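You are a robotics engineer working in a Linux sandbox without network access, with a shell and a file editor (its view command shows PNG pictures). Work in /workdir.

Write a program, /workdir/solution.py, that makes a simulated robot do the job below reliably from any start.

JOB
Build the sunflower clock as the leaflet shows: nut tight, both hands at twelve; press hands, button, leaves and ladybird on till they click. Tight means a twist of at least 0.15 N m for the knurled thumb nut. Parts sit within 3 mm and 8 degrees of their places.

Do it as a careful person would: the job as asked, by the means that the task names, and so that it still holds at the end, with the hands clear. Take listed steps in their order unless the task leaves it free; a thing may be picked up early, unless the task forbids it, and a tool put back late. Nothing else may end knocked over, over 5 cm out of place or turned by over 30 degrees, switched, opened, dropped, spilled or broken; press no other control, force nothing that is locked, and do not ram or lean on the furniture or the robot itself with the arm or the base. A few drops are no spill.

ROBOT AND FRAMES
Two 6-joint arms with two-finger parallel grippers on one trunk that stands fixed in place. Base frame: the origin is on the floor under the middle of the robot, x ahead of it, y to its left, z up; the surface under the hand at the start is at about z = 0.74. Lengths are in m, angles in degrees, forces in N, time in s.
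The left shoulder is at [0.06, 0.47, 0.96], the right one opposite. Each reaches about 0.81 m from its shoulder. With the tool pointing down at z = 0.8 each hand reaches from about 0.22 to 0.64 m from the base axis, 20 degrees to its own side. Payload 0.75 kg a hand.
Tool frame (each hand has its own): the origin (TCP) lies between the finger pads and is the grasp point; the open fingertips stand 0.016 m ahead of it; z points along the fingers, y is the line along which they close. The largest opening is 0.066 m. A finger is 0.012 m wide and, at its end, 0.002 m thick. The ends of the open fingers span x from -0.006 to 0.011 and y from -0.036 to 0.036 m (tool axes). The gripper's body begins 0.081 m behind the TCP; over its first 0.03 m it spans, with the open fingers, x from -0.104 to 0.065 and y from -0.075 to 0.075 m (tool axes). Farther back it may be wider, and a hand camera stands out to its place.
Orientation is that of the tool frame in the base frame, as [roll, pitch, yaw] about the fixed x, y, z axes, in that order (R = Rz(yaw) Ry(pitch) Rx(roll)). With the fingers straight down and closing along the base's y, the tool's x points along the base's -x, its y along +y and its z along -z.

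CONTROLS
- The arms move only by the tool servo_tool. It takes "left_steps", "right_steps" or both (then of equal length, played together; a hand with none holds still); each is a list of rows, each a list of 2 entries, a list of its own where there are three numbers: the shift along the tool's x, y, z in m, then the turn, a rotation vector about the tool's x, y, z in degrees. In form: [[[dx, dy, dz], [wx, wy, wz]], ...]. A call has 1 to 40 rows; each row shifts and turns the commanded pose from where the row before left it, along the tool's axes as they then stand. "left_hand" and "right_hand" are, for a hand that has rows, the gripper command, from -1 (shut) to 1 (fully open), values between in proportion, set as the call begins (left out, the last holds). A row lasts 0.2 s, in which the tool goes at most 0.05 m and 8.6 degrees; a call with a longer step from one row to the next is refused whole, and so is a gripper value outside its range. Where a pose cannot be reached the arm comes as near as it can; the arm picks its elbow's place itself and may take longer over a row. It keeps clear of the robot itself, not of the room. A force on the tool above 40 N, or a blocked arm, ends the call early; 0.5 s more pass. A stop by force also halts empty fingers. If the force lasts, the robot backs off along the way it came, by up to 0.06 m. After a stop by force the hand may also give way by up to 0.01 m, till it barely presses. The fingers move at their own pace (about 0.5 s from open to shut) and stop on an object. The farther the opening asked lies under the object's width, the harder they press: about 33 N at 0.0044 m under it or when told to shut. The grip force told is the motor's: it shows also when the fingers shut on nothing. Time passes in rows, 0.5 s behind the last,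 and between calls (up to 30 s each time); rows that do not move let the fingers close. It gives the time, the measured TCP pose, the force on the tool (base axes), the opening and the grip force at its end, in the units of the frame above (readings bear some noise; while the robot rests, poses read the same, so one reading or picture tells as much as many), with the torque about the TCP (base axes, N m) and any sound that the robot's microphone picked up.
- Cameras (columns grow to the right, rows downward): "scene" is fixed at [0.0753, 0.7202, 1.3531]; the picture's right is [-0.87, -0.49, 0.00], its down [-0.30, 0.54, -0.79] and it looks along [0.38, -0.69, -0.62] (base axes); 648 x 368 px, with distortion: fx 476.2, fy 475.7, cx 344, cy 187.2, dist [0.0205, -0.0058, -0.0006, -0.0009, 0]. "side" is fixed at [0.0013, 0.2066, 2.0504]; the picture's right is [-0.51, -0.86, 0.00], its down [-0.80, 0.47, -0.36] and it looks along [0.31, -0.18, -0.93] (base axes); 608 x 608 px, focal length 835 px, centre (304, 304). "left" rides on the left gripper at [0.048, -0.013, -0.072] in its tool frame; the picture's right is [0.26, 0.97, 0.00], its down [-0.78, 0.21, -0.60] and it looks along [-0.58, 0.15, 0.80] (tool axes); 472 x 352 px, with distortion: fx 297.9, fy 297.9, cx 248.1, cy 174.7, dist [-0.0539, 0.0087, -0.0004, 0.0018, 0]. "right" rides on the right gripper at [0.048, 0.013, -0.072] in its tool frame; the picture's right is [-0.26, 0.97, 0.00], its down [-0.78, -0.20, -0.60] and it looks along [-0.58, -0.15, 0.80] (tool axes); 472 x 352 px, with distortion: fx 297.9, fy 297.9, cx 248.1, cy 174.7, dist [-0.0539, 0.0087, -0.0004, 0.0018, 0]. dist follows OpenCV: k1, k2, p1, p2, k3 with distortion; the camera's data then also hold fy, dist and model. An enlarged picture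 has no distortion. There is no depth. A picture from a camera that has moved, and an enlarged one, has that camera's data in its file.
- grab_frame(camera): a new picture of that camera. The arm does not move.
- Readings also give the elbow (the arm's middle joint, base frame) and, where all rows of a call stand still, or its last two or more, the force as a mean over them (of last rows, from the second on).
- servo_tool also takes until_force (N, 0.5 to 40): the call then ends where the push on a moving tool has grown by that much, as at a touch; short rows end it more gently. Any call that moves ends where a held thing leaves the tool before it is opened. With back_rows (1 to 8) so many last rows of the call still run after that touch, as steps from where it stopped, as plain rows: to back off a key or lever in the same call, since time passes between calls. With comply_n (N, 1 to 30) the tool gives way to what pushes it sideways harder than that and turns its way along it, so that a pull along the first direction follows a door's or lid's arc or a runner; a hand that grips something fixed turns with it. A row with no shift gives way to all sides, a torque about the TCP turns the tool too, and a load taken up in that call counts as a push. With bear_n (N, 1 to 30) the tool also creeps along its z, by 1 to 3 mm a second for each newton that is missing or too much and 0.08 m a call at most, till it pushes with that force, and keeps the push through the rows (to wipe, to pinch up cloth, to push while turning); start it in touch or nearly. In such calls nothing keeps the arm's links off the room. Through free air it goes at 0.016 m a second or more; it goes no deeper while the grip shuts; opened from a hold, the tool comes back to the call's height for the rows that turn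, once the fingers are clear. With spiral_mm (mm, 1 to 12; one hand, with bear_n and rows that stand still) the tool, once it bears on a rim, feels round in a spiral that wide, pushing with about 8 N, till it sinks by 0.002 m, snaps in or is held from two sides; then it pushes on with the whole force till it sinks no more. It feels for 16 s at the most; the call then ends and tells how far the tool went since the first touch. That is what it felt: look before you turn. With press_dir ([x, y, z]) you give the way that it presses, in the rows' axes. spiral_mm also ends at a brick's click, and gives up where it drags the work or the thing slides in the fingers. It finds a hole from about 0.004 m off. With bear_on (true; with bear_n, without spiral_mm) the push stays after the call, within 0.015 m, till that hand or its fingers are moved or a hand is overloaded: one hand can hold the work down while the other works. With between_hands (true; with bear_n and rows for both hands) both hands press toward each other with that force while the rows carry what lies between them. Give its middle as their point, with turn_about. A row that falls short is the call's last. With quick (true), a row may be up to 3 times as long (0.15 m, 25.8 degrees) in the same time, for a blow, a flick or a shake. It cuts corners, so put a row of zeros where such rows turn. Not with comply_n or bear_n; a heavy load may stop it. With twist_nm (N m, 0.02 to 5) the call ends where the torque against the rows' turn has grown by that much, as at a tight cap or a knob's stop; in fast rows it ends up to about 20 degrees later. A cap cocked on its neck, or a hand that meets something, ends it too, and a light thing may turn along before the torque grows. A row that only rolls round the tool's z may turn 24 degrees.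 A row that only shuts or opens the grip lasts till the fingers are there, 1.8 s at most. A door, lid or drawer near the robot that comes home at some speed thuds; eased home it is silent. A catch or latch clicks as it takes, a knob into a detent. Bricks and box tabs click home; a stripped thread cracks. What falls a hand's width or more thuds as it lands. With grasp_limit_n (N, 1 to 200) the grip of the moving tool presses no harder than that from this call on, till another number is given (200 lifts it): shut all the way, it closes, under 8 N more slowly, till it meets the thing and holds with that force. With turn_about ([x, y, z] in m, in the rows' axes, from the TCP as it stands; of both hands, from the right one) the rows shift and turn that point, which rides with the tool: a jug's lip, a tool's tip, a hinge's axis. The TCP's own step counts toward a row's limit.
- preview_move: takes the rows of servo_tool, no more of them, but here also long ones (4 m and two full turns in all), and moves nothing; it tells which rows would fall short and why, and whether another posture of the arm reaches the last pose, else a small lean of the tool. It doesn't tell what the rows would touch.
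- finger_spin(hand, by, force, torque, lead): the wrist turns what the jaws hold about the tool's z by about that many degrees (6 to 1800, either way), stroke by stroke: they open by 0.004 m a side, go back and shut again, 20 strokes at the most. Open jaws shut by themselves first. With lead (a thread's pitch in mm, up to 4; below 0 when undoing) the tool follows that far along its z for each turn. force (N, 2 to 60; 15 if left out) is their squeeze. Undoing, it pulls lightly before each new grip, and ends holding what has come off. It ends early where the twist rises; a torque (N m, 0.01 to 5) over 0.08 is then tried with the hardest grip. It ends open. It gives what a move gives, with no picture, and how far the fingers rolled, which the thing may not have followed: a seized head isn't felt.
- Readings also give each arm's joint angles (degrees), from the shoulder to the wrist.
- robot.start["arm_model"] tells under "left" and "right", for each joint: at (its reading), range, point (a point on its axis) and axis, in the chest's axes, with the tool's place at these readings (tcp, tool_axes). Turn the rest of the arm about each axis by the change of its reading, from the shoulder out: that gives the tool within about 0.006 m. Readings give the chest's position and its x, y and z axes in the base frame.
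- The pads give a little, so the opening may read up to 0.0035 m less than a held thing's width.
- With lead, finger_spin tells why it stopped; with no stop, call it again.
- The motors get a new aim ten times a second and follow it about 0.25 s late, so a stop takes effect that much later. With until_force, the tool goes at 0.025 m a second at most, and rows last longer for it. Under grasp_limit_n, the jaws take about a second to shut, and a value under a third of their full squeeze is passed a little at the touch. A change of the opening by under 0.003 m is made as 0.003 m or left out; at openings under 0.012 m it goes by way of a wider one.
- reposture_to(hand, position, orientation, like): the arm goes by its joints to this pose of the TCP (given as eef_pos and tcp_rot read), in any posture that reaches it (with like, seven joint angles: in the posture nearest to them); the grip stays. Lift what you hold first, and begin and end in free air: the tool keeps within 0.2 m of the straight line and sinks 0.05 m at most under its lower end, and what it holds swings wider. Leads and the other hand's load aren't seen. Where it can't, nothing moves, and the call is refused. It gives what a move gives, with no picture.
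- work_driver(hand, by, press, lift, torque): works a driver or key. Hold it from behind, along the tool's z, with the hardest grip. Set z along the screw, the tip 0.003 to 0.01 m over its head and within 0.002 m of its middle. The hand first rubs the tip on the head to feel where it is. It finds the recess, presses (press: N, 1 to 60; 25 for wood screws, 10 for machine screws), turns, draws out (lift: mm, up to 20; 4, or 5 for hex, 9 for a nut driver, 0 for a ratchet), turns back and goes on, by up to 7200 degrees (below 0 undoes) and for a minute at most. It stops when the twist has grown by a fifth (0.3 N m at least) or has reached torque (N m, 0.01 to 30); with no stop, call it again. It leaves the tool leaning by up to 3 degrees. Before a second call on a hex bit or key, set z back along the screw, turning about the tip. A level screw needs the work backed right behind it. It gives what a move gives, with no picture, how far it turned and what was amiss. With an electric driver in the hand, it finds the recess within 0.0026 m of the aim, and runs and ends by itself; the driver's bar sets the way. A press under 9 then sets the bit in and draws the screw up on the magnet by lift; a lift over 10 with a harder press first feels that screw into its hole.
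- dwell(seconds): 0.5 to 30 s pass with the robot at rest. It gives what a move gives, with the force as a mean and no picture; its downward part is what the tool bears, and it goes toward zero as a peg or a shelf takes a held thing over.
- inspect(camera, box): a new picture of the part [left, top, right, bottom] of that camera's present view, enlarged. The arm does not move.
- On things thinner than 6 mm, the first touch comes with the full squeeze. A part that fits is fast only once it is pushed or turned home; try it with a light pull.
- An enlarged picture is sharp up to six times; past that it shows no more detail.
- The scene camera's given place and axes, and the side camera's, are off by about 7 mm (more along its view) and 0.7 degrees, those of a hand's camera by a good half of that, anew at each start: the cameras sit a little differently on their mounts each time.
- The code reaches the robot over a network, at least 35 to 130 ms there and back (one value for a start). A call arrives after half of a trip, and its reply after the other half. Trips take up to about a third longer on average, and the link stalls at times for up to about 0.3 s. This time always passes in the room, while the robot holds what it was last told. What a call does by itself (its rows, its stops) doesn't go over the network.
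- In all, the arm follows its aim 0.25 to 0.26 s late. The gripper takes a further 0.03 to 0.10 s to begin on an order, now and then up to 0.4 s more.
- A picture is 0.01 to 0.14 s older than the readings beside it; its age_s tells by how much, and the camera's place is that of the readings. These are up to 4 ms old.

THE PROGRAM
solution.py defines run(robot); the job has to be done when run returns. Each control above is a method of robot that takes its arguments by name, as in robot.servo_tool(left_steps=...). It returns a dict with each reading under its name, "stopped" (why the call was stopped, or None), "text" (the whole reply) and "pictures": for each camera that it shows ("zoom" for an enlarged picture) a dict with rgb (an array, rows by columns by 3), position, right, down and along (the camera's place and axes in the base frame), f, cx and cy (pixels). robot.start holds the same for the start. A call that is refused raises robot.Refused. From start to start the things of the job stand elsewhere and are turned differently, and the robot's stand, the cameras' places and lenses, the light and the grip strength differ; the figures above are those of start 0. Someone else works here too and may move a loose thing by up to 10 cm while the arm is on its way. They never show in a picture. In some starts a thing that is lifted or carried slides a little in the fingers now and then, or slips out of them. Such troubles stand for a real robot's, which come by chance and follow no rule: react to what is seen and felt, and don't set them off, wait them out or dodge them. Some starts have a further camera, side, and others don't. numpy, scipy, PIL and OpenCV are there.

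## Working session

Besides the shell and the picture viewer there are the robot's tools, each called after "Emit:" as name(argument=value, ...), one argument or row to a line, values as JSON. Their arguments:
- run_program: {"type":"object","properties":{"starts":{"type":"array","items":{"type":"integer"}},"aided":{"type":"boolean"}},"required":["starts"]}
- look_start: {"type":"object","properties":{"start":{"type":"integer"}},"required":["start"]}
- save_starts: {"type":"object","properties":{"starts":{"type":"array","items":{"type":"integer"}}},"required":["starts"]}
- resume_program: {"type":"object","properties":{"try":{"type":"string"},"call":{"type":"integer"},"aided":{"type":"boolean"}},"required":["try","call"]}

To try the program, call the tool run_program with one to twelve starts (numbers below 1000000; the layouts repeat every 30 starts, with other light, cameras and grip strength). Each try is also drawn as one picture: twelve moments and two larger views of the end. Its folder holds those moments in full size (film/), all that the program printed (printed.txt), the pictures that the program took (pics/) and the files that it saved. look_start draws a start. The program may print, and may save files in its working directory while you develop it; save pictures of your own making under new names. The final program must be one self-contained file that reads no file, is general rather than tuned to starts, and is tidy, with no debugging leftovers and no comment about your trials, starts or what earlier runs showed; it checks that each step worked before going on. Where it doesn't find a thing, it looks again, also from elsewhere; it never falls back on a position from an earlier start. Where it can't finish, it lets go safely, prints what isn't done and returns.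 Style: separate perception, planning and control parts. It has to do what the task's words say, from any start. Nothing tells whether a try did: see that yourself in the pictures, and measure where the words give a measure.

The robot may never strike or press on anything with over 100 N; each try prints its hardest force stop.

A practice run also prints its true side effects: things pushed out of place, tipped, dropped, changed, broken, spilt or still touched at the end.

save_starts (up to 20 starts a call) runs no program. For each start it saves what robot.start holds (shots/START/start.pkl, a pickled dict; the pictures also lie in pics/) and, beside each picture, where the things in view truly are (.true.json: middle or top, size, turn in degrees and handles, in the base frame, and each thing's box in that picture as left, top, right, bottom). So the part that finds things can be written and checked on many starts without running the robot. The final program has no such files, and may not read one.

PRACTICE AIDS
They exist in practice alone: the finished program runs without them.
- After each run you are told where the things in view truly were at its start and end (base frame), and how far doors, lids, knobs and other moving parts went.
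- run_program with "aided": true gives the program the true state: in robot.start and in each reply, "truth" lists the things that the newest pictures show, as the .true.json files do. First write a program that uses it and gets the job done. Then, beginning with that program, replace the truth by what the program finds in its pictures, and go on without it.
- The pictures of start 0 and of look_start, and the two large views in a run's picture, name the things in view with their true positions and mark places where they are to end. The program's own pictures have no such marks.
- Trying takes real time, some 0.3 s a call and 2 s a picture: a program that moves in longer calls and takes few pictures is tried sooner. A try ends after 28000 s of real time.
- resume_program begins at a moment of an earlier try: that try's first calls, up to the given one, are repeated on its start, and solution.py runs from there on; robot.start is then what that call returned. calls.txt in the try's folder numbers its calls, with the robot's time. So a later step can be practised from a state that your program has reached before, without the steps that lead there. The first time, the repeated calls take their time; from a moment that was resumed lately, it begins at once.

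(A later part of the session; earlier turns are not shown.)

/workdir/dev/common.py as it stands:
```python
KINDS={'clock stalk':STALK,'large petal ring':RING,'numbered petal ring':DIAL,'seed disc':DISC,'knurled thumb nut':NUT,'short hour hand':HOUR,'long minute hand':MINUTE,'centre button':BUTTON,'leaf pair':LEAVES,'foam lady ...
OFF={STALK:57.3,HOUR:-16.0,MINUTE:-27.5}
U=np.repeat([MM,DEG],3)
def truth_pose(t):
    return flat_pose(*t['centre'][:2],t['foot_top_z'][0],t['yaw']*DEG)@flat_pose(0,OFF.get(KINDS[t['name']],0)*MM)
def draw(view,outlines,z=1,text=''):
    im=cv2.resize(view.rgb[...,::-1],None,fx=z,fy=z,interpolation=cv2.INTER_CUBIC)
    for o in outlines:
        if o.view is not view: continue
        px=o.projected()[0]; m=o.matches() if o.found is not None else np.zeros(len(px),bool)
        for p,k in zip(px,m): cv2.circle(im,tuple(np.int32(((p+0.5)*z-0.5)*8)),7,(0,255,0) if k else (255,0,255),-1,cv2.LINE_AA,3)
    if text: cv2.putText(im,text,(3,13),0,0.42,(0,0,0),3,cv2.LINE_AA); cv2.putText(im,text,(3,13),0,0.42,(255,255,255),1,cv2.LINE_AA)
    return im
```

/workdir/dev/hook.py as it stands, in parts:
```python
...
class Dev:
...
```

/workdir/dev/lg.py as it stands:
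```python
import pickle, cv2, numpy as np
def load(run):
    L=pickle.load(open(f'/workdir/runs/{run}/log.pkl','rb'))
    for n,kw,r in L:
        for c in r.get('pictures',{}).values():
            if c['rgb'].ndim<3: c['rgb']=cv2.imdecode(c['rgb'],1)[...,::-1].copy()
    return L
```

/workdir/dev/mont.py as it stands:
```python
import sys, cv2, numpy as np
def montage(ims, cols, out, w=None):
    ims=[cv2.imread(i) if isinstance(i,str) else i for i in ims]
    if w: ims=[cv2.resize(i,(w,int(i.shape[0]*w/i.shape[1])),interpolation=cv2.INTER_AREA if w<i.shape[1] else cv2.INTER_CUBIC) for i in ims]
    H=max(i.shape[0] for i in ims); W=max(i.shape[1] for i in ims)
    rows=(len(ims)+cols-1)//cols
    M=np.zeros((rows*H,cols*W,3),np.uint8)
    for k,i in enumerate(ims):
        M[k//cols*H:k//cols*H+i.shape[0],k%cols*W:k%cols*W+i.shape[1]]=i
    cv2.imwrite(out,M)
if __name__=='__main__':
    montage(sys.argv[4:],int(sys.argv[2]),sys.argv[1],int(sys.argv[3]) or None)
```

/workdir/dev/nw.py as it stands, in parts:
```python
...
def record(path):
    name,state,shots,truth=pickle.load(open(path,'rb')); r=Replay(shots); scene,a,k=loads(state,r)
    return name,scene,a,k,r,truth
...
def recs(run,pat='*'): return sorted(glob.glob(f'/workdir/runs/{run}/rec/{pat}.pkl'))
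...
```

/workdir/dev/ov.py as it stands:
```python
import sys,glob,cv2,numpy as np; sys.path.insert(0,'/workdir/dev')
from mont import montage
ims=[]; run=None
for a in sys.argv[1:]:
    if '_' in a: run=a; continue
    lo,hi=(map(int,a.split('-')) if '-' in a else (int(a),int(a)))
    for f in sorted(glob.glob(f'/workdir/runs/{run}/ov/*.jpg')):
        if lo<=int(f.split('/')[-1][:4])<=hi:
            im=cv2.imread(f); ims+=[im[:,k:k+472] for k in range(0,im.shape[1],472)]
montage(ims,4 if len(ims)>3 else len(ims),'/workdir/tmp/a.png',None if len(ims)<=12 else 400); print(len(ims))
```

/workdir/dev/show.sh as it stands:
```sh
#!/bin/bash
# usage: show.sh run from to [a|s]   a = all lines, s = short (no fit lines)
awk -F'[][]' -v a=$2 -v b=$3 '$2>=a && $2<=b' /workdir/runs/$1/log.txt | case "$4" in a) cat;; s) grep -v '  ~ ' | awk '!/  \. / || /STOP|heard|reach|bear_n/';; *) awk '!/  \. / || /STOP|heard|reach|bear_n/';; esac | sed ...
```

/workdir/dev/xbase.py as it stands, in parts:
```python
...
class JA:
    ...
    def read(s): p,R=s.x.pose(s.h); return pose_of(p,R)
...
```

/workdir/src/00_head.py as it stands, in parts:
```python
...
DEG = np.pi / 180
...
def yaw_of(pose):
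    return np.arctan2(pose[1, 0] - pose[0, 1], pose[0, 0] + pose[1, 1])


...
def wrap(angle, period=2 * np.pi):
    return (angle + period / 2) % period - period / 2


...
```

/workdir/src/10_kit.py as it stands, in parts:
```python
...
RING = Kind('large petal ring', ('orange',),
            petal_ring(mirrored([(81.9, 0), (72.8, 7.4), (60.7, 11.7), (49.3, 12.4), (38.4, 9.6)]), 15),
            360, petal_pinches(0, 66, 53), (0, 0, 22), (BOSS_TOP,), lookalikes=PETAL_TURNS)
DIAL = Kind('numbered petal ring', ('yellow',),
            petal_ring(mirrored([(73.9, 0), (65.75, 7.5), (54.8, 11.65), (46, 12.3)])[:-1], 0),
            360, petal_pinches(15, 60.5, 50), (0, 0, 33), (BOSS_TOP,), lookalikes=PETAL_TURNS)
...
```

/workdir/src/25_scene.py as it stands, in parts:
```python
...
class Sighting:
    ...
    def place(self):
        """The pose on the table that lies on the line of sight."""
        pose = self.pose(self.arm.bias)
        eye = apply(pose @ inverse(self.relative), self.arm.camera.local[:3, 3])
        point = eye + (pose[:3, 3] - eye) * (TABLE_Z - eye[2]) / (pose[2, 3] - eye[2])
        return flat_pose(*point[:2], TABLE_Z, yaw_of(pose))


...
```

```bash
cd /workdir; for s in 16 4 11 5 6 25; do echo "== $s"; grep -E '!!|Traceback' runs/030_start$s/log.txt | cut -c1-150; done; n=$(grep -m1 '!!' runs/030_start16/log.txt | awk -F'[][]' '{print $2}'); W=170 dev/show.sh 030_start16 $((n-110)) $((n+3)) | tail -75
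```

```text
== 16
[438] !! setback lower the large petal ring is lost from sight
[603] !! setback survey the stalk is not to be seen
[768] !! setback survey the stalk is not to be seen
[923] !! setback survey the stalk is not to be seen
== 4
[544] !! setback lower the numbered petal ring is lost from sight
[1091] !! setback inspect_seat the numbered petal ring is not on its post
[1372] !! setback survey the stalk is not to be seen
[1623] !! setback survey the stalk is not to be seen
== 11
[519] !! setback step the large petal ring does not go on
== 5
[961] !! setback stroke the thumb nut is lost from sight
[1522] !! setback step the minute hand is not home
[1912] !! setback step the minute hand is not home
[2299] !! setback step the minute hand is not home
== 6
[1019] !! setback take the fingers have missed the minute hand
== 25
[1096] !! setback step the hour hand has slid
[329] ~ watch_large+stalk 0.75 0.63 0.61 0.44 tries 13
[329] at [-0.7 0.2 20.6 -6. 2.4 -0.5] h 42.6 corr [0.9 -1.5 -0.3 -0. 0.1 -0.1] [0.9 0.4 -0.5 0.3 0.1 -0.1]
[331] felt
[335] ? FAILED watch_large+stalk 0.39 0.49 0.30 0.35 tries 7
[335] ? FAILED watch_large+stalk 0.41 0.57 tries 7
[335] ? FAILED watch_large+stalk 0.49 0.41 tries 7
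[337] ~ sight_stalk 0.69 tries 1
[339] ~ sight_stalk 0.52 tries 2
[343] ~ watch_large+stalk 0.68 0.66 0.43 0.38 tries 13
[343] at [0.7 0.6 19.8 -11.2 4.9 -0.9] h 41.8 corr [-0.5 -0.1 -0.1 -0. 0.6 -0.] [0.7 0.6 1.2 0. -0.2 -0.1]
[343] >> aim 
[348] settled [0.1 -0.3 0.6] 0.2
[352] ~ watch_large+stalk 0.75 0.53 0.72 0.49 tries 7
[352] at [-0.3 2.8 25.4 -0.4 0.4 -0.2] h 47.4 corr [0.2 -0.8 0.1 -0. 0.3 -0.1] [0.4 0.8 0.1 0.2 0.1 -0.2]
[355] settled [-0.1 0.1 0.1] 1.1
[359] ~ watch_large+stalk 0.74 0.62 0.73 0.53 tries 6
[359] at [-0.1 1.1 24.1 -0.9 0.2 -0.1] h 46.1 corr [0. -0.7 0.1 -0.1 0.3 -0.2] [0.4 0.8 -0.1 0.1 0.1 -0.1]
[364] ? FAILED watch_large+stalk 0.67 0.38 0.71 0.48 tries 7
[364] ~ watch_large+stalk 0.59 0.60 tries 6
[366] ~ sight_stalk 0.71 tries 1
[370] ~ watch_large+stalk 0.71 0.59 0.70 0.52 tries 12
[370] at [0.3 0.1 20.6 -4.1 1.9 -0.2] h 42.6 corr [0.2 -1. 0.2 0. 0.2 -0.1] [0.7 0.6 -0.1 0.3 -0.1 -0.2]
[372] felt
[376] ? FAILED watch_large+stalk 0.36 0.49 0.32 0.45 tries 7
[376] ? FAILED watch_large+stalk 0.39 0.46 tries 7
[376] ~ watch_large+stalk 0.53 0.47 tries 7
[378] ? FAILED sight_stalk 0.30 tries 3
[382] ? FAILED watch_large+stalk 0.54 0.36 0.64 0.46 tries 13
[382] ? FAILED watch_large+stalk 0.67 0.37 tries 13
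[382] ~ watch_large+stalk 0.59 0.45 tries 13
[384] ? FAILED sight_stalk 0.37 tries 3
[384] at [-0.2 -2.3 18.3 -8.9 3.4 -0.4] h 40.3 corr [-0.1 -0.3 -1.3 -0. -0.1 0.] [-0.2 0.1 0.3 -0. 0.2 -0.]
[384] >> aim 
[389] settled [0.3 0.3 0.9] 0.3
[393] ? FAILED watch_large+stalk 0.48 0.29 0.72 0.49 tries 7
[393] ? FAILED watch_large+stalk 0.47 0.36 tries 7
[393] ~ watch_large+stalk 0.69 0.51 tries 6
[395] ~ sight_stalk 0.51 tries 3
[399] ~ watch_large+stalk 0.66 0.44 0.64 0.52 tries 13
[399] at [0.2 2.4 27.3 -1.4 0.9 -0.2] h 49.3 corr [0.3 -1. 0.2 -0. 0.1 -0.] [1.1 0.6 0.1 0.1 -0. -0.1]
[404] settled [-0.1 0.2 0.6] 0.1
[408] ~ watch_large+stalk 0.66 0.39 0.73 0.59 tries 7
[408] at [-0.2 1.4 24.6 0.5 -0.2 -0.2] h 46.6 corr [0.3 -1. 0. 0.1 0.4 0.1] [0.9 0.6 0.6 0.1 -0.1 -0.1]
[413] ? FAILED watch_large+stalk 0.45 0.37 0.39 0.42 tries 7
[413] ? FAILED watch_large+stalk 0.45 0.42 tries 7
[413] ~ watch_large+stalk 0.66 0.45 tries 7
[415] ? FAILED sight_stalk 0.38 tries 3
[419] ? FAILED watch_large+stalk 0.65 0.30 0.71 0.43 tries 13
[419] ~ watch_large+stalk 0.65 0.51 tries 13
[421] ~ sight_stalk 0.76 tries 1
[421] at [-0.1 -1.4 17.8 -5.1 0.6 -0.3] h 39.8 corr [0.5 -0.7 2. 0. 0.1 0.] [0.4 0.4 -0.2 0.1 0.2 -0.2]
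[421] gate 43 end
[421] >> lower
[426] ? FAILED watch_large+stalk 0.31 0.18 0.18 0.21 tries 7
[426] ? FAILED watch_large+stalk 0.34 0.24 tries 7
[426] ? FAILED watch_large+stalk 0.19 0.21 tries 7
[428] ? FAILED sight_stalk 0.38 tries 3
[430] ? FAILED sight_stalk 0.39 tries 3
[434] ? FAILED watch_large+stalk 0.38 0.24 0.16 0.34 tries 13
[434] ? FAILED watch_large+stalk 0.41 0.47 tries 13
[434] ? FAILED watch_large+stalk 0.26 0.38 tries 13
[436] ? FAILED sight_stalk 0.39 tries 3
[438] ? FAILED sight_stalk 0.40 tries 3
[438] at [0.8 -1.1 -5.7 -0.4 -0. 0.1] h 16.3 corr [0.4 -0.7 2.1 -0. 0.1 0.] [0.4 0.4 -0.2 0.1 0.2 -0.2]
[438] !! setback lower the large petal ring is lost from sight
[439] truth stalk [307.96 29.41 740.] -171.00 tilt 0 mine [299.27 29.14 740.] -170.90
[439] truth large petal ring [3.62 3.89 12.] 61.0 tilt 22 age 0 mine [-62.2 -0.12 -9.74] 114.0 155.0
[439] >> let_go left
[441] >> let_go right
```

```bash
cd /workdir && n=$(grep '>> take large' runs/030_start16/log.txt | tail -1 | awk -F'[][]' '{print $2}'); W=150 dev/show.sh 030_start16 $n 329 | grep -v settled | tail -40; python3 dev/ov.py 030_start16 329 359 370 408 419 426
```

```text
[274] ~ sight_stalk 0.90 tries 1
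[274] >> take large petal ring left tilt 0 cost 0.0
[279] ~ sight_large 0.86 tries 1
[282] ~ sight_large 0.83 tries 1
[287] ~ sight_large 0.85 tries 1
[290] ~ sight_large 0.57 tries 2
[293] ~ sight_held_large 0.73 tries 1
[293] hold [-0.8 -1.7 -1.5 -0.6 0.5 -0.3] gap 51.5
[298] ~ sight_held_large 0.76 tries 1
[298] hold [-0.7 -1.8 -1.7 -0.6 0.5 -0.2] gap 51.5
[300] ~ sight_stalk 0.79 tries 1
[300] >> post_lookout right large petal ring 
[305] ~ sight_stalk 0.83 tries 1
[309] ~ watch_large+stalk 0.77 0.76 0.63 0.81 tries 11
[309] at [1.5 0.2 89.2 0.2 -0. 0.3] h 111.2 corr [-0. -0.8 -0.7 -0.1 0.1 -0.1] [-0.4 0.7 0.6 0.2 0. -0.1]
[309] >> aim 
[316] ~ watch_large+stalk 0.75 0.64 0.75 0.56 tries 6
[316] at [-0.8 1.3 27.1 -0.1 0. -0.2] h 49.1 corr [0.1 -0.8 -0.2 -0. -0. -0.1] [0.5 0.7 -0.3 0.1 0.1 -0.1]
[321] ? FAILED watch_large+stalk 0.32 0.36 0.60 0.43 tries 7
[321] ? FAILED watch_large+stalk 0.37 0.42 tries 7
[321] ? FAILED watch_large+stalk 0.50 0.45 tries 7
[323] ~ sight_stalk 0.70 tries 1
[325] ? FAILED sight_stalk 0.45 tries 3
[329] ~ watch_large+stalk 0.75 0.63 0.61 0.44 tries 13
[329] at [-0.7 0.2 20.6 -6. 2.4 -0.5] h 42.6 corr [0.9 -1.5 -0.3 -0. 0.1 -0.1] [0.9 0.4 -0.5 0.3 0.1 -0.1]
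15
```

View /workdir/tmp/a.png

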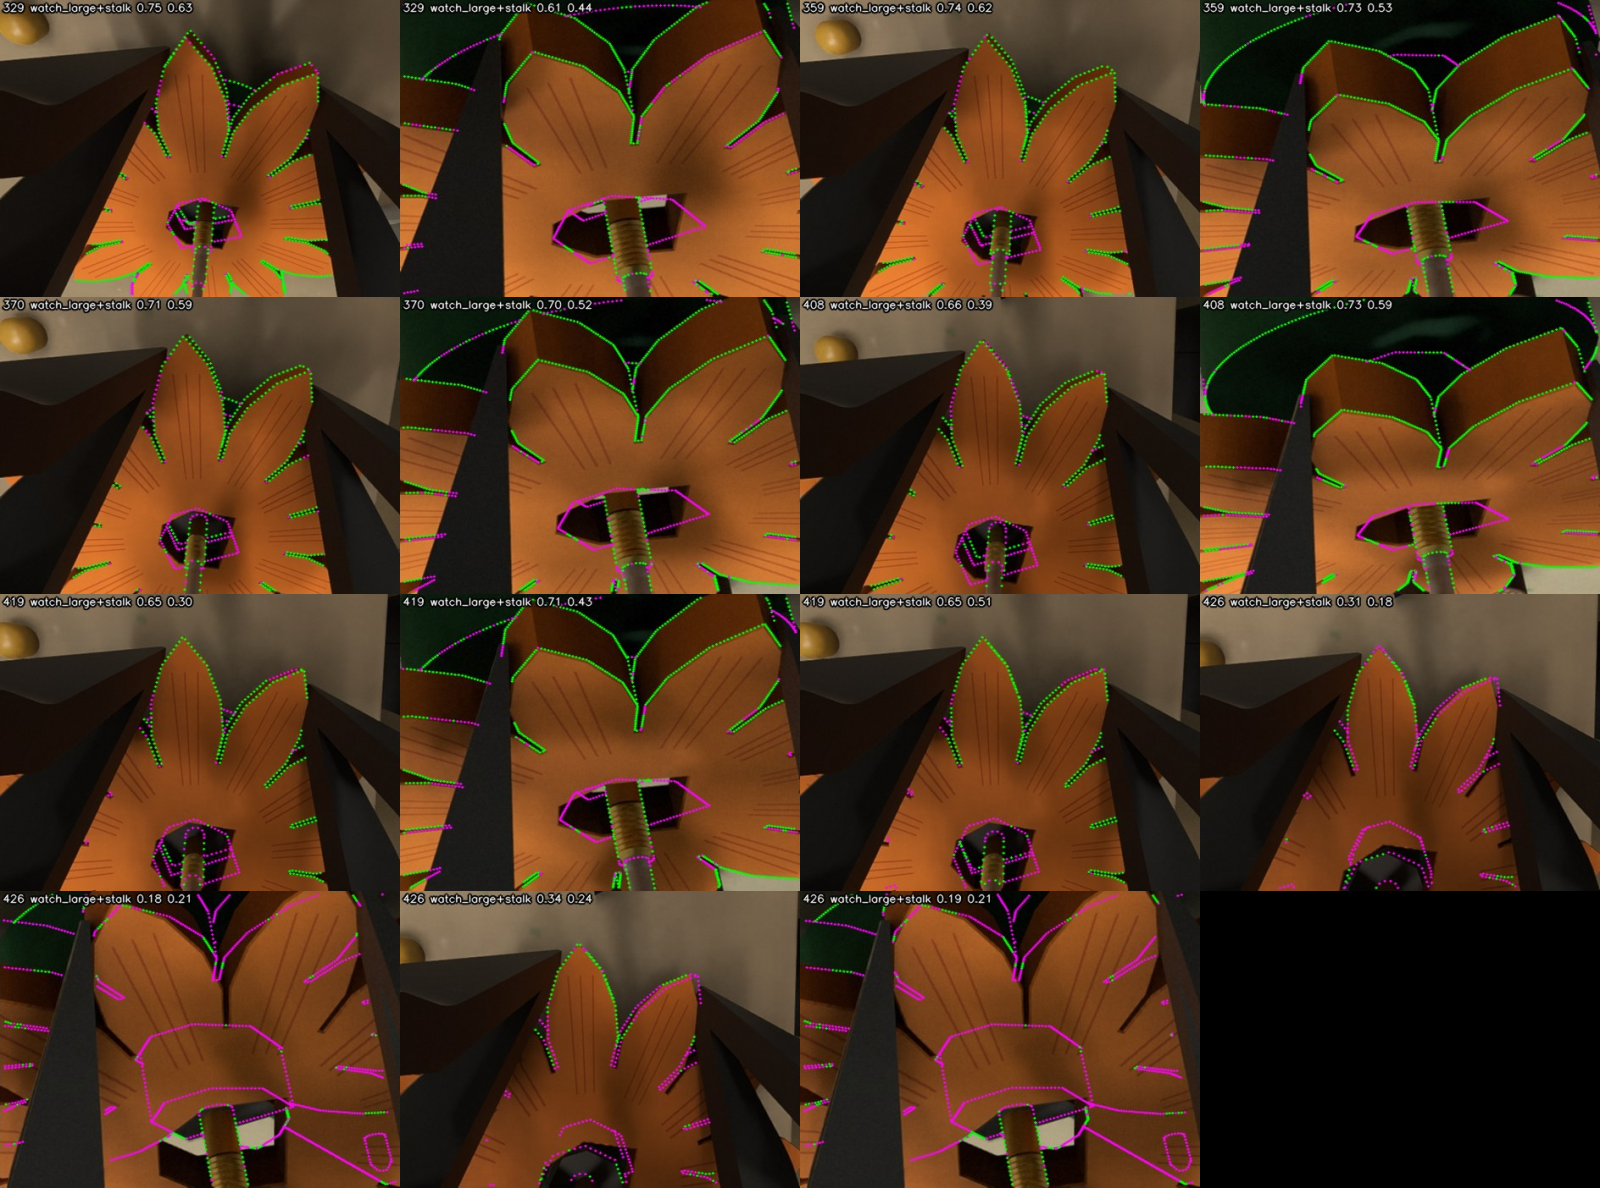

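```bash
cd /workdir && cat > tmp/t1.py <<'EOF'
exec(open('/workdir/dev/nw.py').read())
Dev.log=open('/dev/null','w')
for run in sys.argv[1:]:
    r=recs(run,'*sight_*')[0]
    name,scene,a,k,rb,truth=record(r)
    T={KINDS[n]:t for n,t in truth.items() if n in KINDS}
    for kind in (RING,DIAL):
        p=scene.parts[kind]
        print(run,kind.name[:5],' '.join(f'{s.arm.side[0]} {s.certainty:.2f}/{wrap(yaw_of(s.place())-T[kind]["yaw"]*DEG)/DEG:.0f}' for s in scene.sightings if s.part is p))
EOF
python3 tmp/t1.py $(ls runs | grep -E '^0(29|30)')
```

```text
029_start12 large l 0.93/-1 l 0.95/-1
029_start12 numbe l 0.92/-0 l 0.91/-0 l 0.91/-1 l 0.93/-0 l 0.95/-0 r 0.93/-0 r 0.95/-0 r 0.95/-0 r 0.95/-0
029_start13 large l 0.97/0 l 0.97/0 l 0.97/0 l 0.84/0 l 0.94/0
029_start13 numbe l 0.96/-1 l 0.95/-0 l 0.95/-1 r 0.74/-1 r 0.92/-1 r 0.97/-1 r 0.94/-1 r 0.94/-1 r 0.95/-1 r 0.96/-1
029_start2 large l 0.96/0 l 0.97/0 l 0.96/0 l 0.96/0 l 0.87/0
029_start2 numbe l 0.94/-0 l 0.93/0 l 0.96/-0 r 0.91/-0 r 0.95/-0 r 0.95/-0 r 0.92/0 r 0.84/0 r 0.96/-0
029_start22 large l 0.91/-0 l 0.94/-0 l 0.86/-0 l 0.95/-0 l 0.95/-0 r 0.96/150 r 0.97/-0
029_start22 numbe l 0.94/-1 l 0.96/-1 r 0.92/-1 r 0.69/-1 r 0.95/-1 r 0.89/-1 r 0.88/-1 r 0.84/-1 r 0.95/-1
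029_start26 large l 0.94/0 l 0.97/0 l 0.97/0 l 0.96/0 l 0.94/0 r 0.97/1 r 0.98/0 r 0.96/1
029_start26 numbe l 0.95/1 l 0.84/1 l 0.97/-119 r 0.95/1 r 0.97/1 r 0.95/1 r 0.95/1 r 0.93/1
029_start3 large l 0.89/0 l 0.95/0 l 0.96/0 l 0.95/0 l 0.95/0 r 0.96/0 r 0.97/0
029_start3 numbe l 0.94/-0 l 0.94/-0 l 0.96/-0 r 0.93/-0 r 0.89/-0 r 0.92/-0 r 0.93/-0 r 0.93/-0
029_start5 large l 0.91/-0 l 0.95/-0 l 0.95/-0 l 0.95/-0 l 0.91/-0 r 0.97/0 r 0.97/-0
029_start5 numbe l 0.94/-1 l 0.94/-1 r 0.89/-1 r 0.96/-1 r 0.93/-1 r 0.91/-1 r 0.90/-1
029_start9 large l 0.94/-0 l 0.97/-0 l 0.96/0 l 0.94/0 l 0.95/-0 r 0.96/-0 r 0.96/-0
029_start9 numbe l 0.97/-1 l 0.95/-0 r 0.94/-1 r 0.93/-1 r 0.91/-1 r 0.92/-0 r 0.80/-1 r 0.91/-0
030_start11 large l 0.96/-0 l 0.96/-0 l 0.96/-0 l 0.93/-0 l 0.92/-0 l 0.84/-0 r 0.97/-150 r 0.96/-0
030_start11 numbe l 0.95/1 l 0.95/1 l 0.94/1 r 0.96/0 r 0.93/1 r 0.94/1 r 0.94/1 r 0.94/1
030_start16 large l 0.95/0 l 0.97/0 l 0.90/0 l 0.98/-60
030_start16 numbe l 0.78/0 l 0.96/-0 l 0.94/0 l 0.95/0 r 0.94/0 r 0.90/0 r 0.92/0 r 0.95/0 r 0.95/0
030_start17 large l 0.95/-0 l 0.95/-0 l 0.94/-0
030_start17 numbe l 0.78/0 l 0.94/0 l 0.94/0 l 0.96/0 r 0.96/0 r 0.93/0 r 0.95/0 r 0.96/0 r 0.95/0
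030_start25 large l 0.91/0 l 0.94/1 l 0.95/1 l 0.93/0 l 0.90/1 l 0.73/1 l 0.75/0 r 0.97/1 r 0.96/0
030_start25 numbe l 0.94/0 l 0.94/0 r 0.89/0 r 0.95/0 r 0.95/0 r 0.93/0 r 0.88/0
030_start4 large l 0.96/0 l 0.95/0 l 0.95/0 l 0.95/0 l 0.95/0 r 0.96/0 r 0.96/0 r 0.95/0
030_start4 numbe l 0.98/-60 r 0.92/0 r 0.95/0 r 0.94/0 r 0.81/0 r 0.91/0
030_start5 large l 0.90/-0 l 0.95/0 l 0.96/0 l 0.94/0 l 0.89/-0 r 0.97/0 r 0.96/0
030_start5 numbe l 0.95/-1 l 0.94/-1 r 0.87/-1 r 0.95/-1 r 0.94/-1 r 0.90/-1 r 0.90/-1
030_start6 large l 0.94/0 l 0.94/0 l 0.96/0 l 0.95/0 l 0.95/-0 r 0.96/0 r 0.96/0
030_start6 numbe l 0.96/0 l 0.96/0 r 0.93/0 r 0.94/0 r 0.94/0 r 0.93/0 r 0.94/0
030_start9 large l 0.94/-0 l 0.96/-0 l 0.96/-0 l 0.95/-0 l 0.96/-0 r 0.96/-0 r 0.96/-0
030_start9 numbe l 0.96/-1 l 0.95/-1 r 0.94/-1 r 0.95/-1 r 0.92/-1 r 0.92/-1 r 0.81/-1 r 0.92/-1
```

```bash
cd /workdir && W=200 dev/show.sh 030_start5 870 965 a | grep -v 'servo_ . 1 t' | tail -62
```

```text
[879] ~ watch_thumb+stalk 0.49 0.58 tries 3
[879] nut [0.1 0. 56.2] tool [-4.9 4. 1. -0.6 -0.4 0.]
[880] . servo_ r 3 t 1073.90 F [-3.4, -6.0, 8.6] M [-0.27, -0.01, -0.04] gap 40.20 
[883] . servo_ r 10 t 1078.20 F [2.2, 4.6, -2.6] M [0.08, -0.04, -0.01] gap 40.00 
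[884] . servo_ r 3 t 1079.40 F [-2.4, -6.2, 8.7] M [-0.28, -0.02, -0.03] gap 40.20 
[885] . servo_ r 10 t 1082.00 F [3.1, 6.0, -2.5] M [0.04, 0.01, -0.01] gap 40.00 
[886] . servo_ r 3 t 1083.20 F [-4.2, -8.7, 9.8] M [-0.1, -0.1, -0.1] gap 40.40 
[888] . servo_ r 2 t 1085.00 F [0.4, -0.4, 5.2] M [-0.27, -0.03, -0.12] gap 40.40 
[889] . servo_ r 5 t 1086.60 F [2.9, 6.8, -2.2] M [-0.08, 0.07, 0.01] gap 40.00 
[890] . servo_ r 3 t 1087.80 F [-3.8, -6.9, 8.9] M [-0.08, -0.14, -0.06] gap 40.20 
[891] . servo_ r 10 t 1090.50 F [2.6, 5.1, -1.4] M [-0.05, 0.04, -0.01] gap 40.00 
[891] settled [-3. -6.2 -0.9] 0.6
[892] . servo_ r 2 {'right_hand': -1.0, 'grasp_limit_n': 200} t 1091.70 F [0.8, 1.6, -2.0] [1.15, 2.8, -2.38] M [0.14, -0.05, 0.0] gap 0.00 
[893] . servo_ r 2 {'right_hand': 0.21} t 1092.90 F [2.7, 6.3, -1.2] [2.86, 5.9, -1.81] M [-0.08, 0.08, -0.02] gap 40.00 
[893] >> stroke 
[898] ? FAILED watch_thumb+stalk 0.10 0.09 0.49 0.51 tries 3
[898] ? FAILED watch_thumb+stalk 0.11 0.14 tries 3
[898] ~ watch_thumb+stalk 0.55 0.47 tries 3
[898] nut [-0.1 -0.1 56.2] tool [-8.3 6.1 1.7 -0.2 -0.7 -0.]
[899] . servo_ r 2 t 1101.30 F [-4.2, -8.4, 9.8] M [-0.11, -0.14, -0.08] gap 40.50 
[904] . servo_ r 10 t 1107.20 F [2.9, 6.5, -2.5] M [-0.04, 0.03, 0.01] gap 40.00 
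[905] . servo_ r 3 t 1108.40 F [-2.4, -6.2, 8.0] M [-0.03, -0.19, -0.02] gap 40.20 
[910] settled [-2.2 -4.5 -2.] 0.9
[914] ? FAILED watch_thumb+stalk 0.07 0.11 0.55 0.53 tries 3
[914] ? FAILED watch_thumb+stalk 0.12 0.11 tries 3
[914] ~ watch_thumb+stalk 0.57 0.52 tries 2
[914] nut [0.1 0.1 56.2] tool [-4.6 3.7 1.4 -0.5 -0.7 -0.]
[916] . servo_ r 10 t 1122.40 F [3.0, 6.7, -2.2] M [-0.01, -0.02, 0.01] gap 40.00 
[917] . servo_ r 3 t 1123.80 F [-3.5, -4.9, 8.0] M [-0.2, -0.02, -0.05] gap 40.20 
[923] . servo_ r 10 t 1130.40 F [3.3, 6.5, -1.9] M [-0.09, 0.06, 0.0] gap 40.00 
[924] . servo_ r 3 t 1131.70 F [-2.9, -8.7, 8.5] M [-0.09, -0.11, -0.05] gap 40.40 
[926] settled [-3.1 -4.7 -1.6] 0.8
[930] ? FAILED watch_thumb+stalk 0.10 0.10 0.57 0.49 tries 3
[930] ? FAILED watch_thumb+stalk 0.13 0.11 tries 3
[930] ~ watch_thumb+stalk 0.57 0.50 tries 2
[930] nut [0.1 -0. 56.3] tool [-3.2 4.3 1.2 -0.3 -0.7 -0.]
[935] . servo_ r 10 t 1144.80 F [3.4, 6.9, -1.4] M [-0.07, 0.09, 0.03] gap 40.00 
[936] . servo_ r 3 t 1146.00 F [-3.0, -7.1, 8.6] M [-0.05, -0.1, -0.04] gap 40.40 
[940] . servo_ r 2 t 1149.50 F [-1.5, -5.6, 7.5] M [-0.09, -0.16, 0.02] gap 40.20 
[942] settled [-2.1 -3.8 -1.1] 0.3
[943] . servo_ r 2 {'right_hand': -1.0, 'grasp_limit_n': 200} t 1152.30 F [-2.7, -1.4, 11.7] [-1.79, -1.8, 10.15] M [0.04, -0.09, 0.04] gap 0.00 
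[944] . servo_ r 2 {'right_hand': 0.21} t 1153.50 F [-1.8, -3.3, 10.7] [-1.59, -3.69, 10.27] M [0.17, 0.04, 0.01] gap 39.80 
[944] >> stroke 
[949] ? FAILED watch_thumb+stalk 0.14 0.09 0.49 0.44 tries 3
[949] ? FAILED watch_thumb+stalk 0.14 0.09 tries 3
[949] ? FAILED watch_thumb+stalk 0.53 0.44 tries 3
[951] ? FAILED sight_stalk 0.25 tries 3
[953] ? FAILED sight_stalk 0.43 tries 3
[957] ? FAILED watch_thumb+stalk 0.08 0.09 0.46 0.46 tries 3
[957] ? FAILED watch_thumb+stalk 0.09 0.10 tries 3
[957] ? FAILED watch_thumb+stalk 0.53 0.45 tries 3
[959] ? FAILED sight_stalk 0.15 tries 3
[961] ? FAILED sight_stalk 0.42 tries 3
[961] nut [0.1 -0. 56.3] tool [-4.1 5.7 0.7 -0.9 -0.4 0.]
[961] !! setback stroke the thumb nut is lost from sight
[962] truth stalk [330.89 0.17 740.] -167.00 tilt 1 mine [313.23 4.67 738.14] -170.54
[962] truth thumb nut [0.9 -0.04 57.] -59.0 tilt 1 age 0 mine [0.14 -0.01 56.25] 52.3 0.2
[962] >> let_go left
[963] . servo_ l 2 {'left_hand': 0.19} t 1176.50 F [-0.9, 1.3, -0.8] [0.01, 0.6, -0.77] M [-0.04, -0.03, 0.06] gap 39.30 
[964] . servo_ l 8 t 1178.70 F [0.3, -1.1, -2.4] M [0.05, -0.06, 0.13] gap 39.30 
[964] >> let_go right
[965] . servo_ r 2 {'right_hand': 0.52} t 1179.70 F [1.1, 2.0, 1.1] [1.0, 1.46, 1.01] M [-0.13, 0.03, -0.03] gap 49.90 
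```

```bash
cd /workdir && n=$(grep '>> take stalk' runs/030_start5/log.txt | awk -F'[][]' '$2<900{n=$2} END{print n}'); W=170 dev/show.sh 030_start5 $n 879 a | grep -E 'nut \[|FAIL|twist|settled|stroke|STOP|~' | cut -c1-150 | head -90
```

```text
[657] truth thumb nut [-0.09 -0.03 61.] 61.0 tilt 0 age 0 mine [-0.01 -0.07 60.8] 45.0 0.8
[664] ~ sight_stalk 0.73 tries 1
[665] settled [1.7 0.1 0.4] 0.3
[667] ~ sight_stalk 0.69 tries 1
[677] settled [0.4 0.8 0.7] 2.2
[679] ~ sight_stalk 0.67 tries 1
[682] ? FAILED sight_stalk 0.41 tries 3
[687] ~ sight_stalk 0.80 tries 1
[688] settled [0. -0.4 0.5] 0.3
[688] >> stroke 
[693] ~ watch_thumb+stalk 0.71 0.82 0.60 0.64 tries 2
[693] nut [-0. 0. 60.6] tool [-0.1 2.1 -12.9 -1. -1.8 0.]
[698] settled [0.6 0.6 0.4] 0.5
[702] ~ watch_thumb+stalk 0.66 0.82 0.58 0.72 tries 2
[702] nut [0.1 0. 60.7] tool [0.8 -1. -0.3 0.7 -0.1 -0.]
[703] settled [-0.1 0.9 0.3] 0.6
[705] . servo_ r 39 {'twist_nm': 0.25} t 774.40 F [0.2, 1.6, -0.1] M [-0.1, -0.04, 0.06] gap 25.60 
[706] >> stroke 
[711] ~ watch_thumb+stalk 0.65 0.79 0.57 0.64 tries 2
[711] nut [-0. -0. 60.] tool [-1.6 0.6 -0.4 0.2 -0.7 0.]
[712] settled [-0.1 -0.4 -0.] 0.5
[714] . servo_ r 38 {'twist_nm': 0.25} t 797.80 F [0.7, 0.1, 0.5] M [-0.01, 0.13, 0.0] gap 25.60 
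[715] >> stroke 
[720] ~ watch_thumb+stalk 0.62 0.78 0.52 0.65 tries 2
[720] nut [0. -0. 59.3] tool [-3.3 1.6 0.4 -0.1 -0.8 -0.]
[721] settled [0.3 -0.2 0.] 0.3
[723] . servo_ r 39 {'twist_nm': 0.25} t 821.20 F [0.9, 2.5, 0.8] M [0.01, 0.07, 0.07] gap 25.30 
[724] >> stroke 
[729] ~ watch_thumb+stalk 0.68 0.80 0.47 0.58 tries 3
[729] nut [0.3 0. 58.9] tool [-2.7 2.4 2.5 0. 0.3 -0.]
[731] settled [0.1 0.2 -0.2] 1.7
[733] . servo_ r 39 {'twist_nm': 0.25} t 847.00 F [0.6, 1.8, -0.1] M [0.01, 0.0, 0.05] gap 25.30 
[734] >> stroke 
[739] ~ watch_thumb+stalk 0.62 0.75 0.51 0.81 tries 3
[739] nut [-0. 0. 58.2] tool [-3.8 2.1 2.6 1. 0.5 -0.]
[742] settled [-0.6 -0.7 -0.1] 0.8
[744] . servo_ r 39 {'twist_nm': 0.25} t 873.60 F [-0.4, -1.1, -0.5] M [0.17, -0.11, 0.02] gap 25.20 
[745] >> stroke 
[750] ~ watch_thumb+stalk 0.69 0.77 0.55 0.89 tries 3
[750] nut [-0.1 0.1 57.8] tool [-4.2 3.3 2.4 -0.1 -0.4 -0.]
[756] settled [-0.3 -0.5 -0.6] 0.8
[760] ~ watch_thumb+stalk 0.66 0.75 0.50 0.88 tries 3
[760] nut [-0.1 0.1 57.7] tool [-0.2 0.4 0.4 0.6 0.8 0.]
[760] settled [0.1 -0.2 -0.4] 1.0
[762] . servo_ r 38 {'twist_nm': 0.25} t 907.30 F [3.4, 5.7, 0.5] M [-0.16, 0.15, 0.01] gap 25.20 
[763] >> stroke 
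[768] ~ watch_thumb+stalk 0.69 0.81 0.53 0.79 tries 2
[768] nut [-0.1 0. 57.1] tool [-6.1 3.3 2.7 -0.4 0.3 0.]
[772] settled [-0.6 -0.6 -0.5] 0.4
[776] ~ watch_thumb+stalk 0.70 0.83 0.53 0.85 tries 2
[776] nut [-0.3 0. 57.2] tool [-1.3 1.1 0.6 0.2 0.2 0.]
[788] settled [-1.7 -3.2 -2.7] 0.6
[790] . servo_ r 38 {'twist_nm': 0.25} t 952.30 F [1.0, 0.7, 0.8] M [0.09, -0.01, 0.07] gap 25.20 
[791] >> stroke 
[796] ~ watch_thumb+stalk 0.57 0.77 0.52 0.41 tries 3
[796] nut [-0.1 0.2 56.6] tool [16.6 10.9 2. -1. -0.3 0.]
[808] settled [-2.9 -5.6 -2.3] 0.9
[812] ~ watch_thumb+stalk 0.75 0.77 0.43 0.45 tries 3
[812] nut [-0.1 0.1 56.5] tool [-12.2 6. 2.3 -0.2 -0.6 0.]
[824] settled [-1.8 -3.9 -2.8] 0.7
[828] ~ watch_thumb+stalk 0.60 0.70 0.54 0.82 tries 3
[828] nut [-0.1 0.3 56.9] tool [-5.7 3. 2.6 -0.6 -0.8 -0.]
[840] settled [-1.9 -4.8 0.1] 0.6
[842] >> stroke 
[847] ? FAILED watch_thumb+stalk 0.12 0.24 0.44 0.53 tries 3
[847] ? FAILED watch_thumb+stalk 0.12 0.24 tries 3
[847] ~ watch_thumb+stalk 0.51 0.58 tries 2
[847] nut [-0.2 -0. 56.5] tool [-8.2 10.2 0.3 -1.2 -0.9 -0.]
[859] settled [-2.5 -3.5 -1.8] 0.7
[863] ? FAILED watch_thumb+stalk 0.12 0.12 0.38 0.69 tries 3
[863] ? FAILED watch_thumb+stalk 0.11 0.11 tries 3
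[863] ~ watch_thumb+stalk 0.50 0.54 tries 2
[863] nut [0. 0. 56.3] tool [-3.8 3. 1.1 -0.2 -0.7 -0.]
[875] settled [-2.7 -5.6 -1.] 0.7
[879] ? FAILED watch_thumb+stalk 0.11 0.08 0.51 0.58 tries 3
[879] ? FAILED watch_thumb+stalk 0.15 0.11 tries 3
[879] ~ watch_thumb+stalk 0.49 0.58 tries 3
[879] nut [0.1 0. 56.2] tool [-4.9 4. 1. -0.6 -0.4 0.]
```

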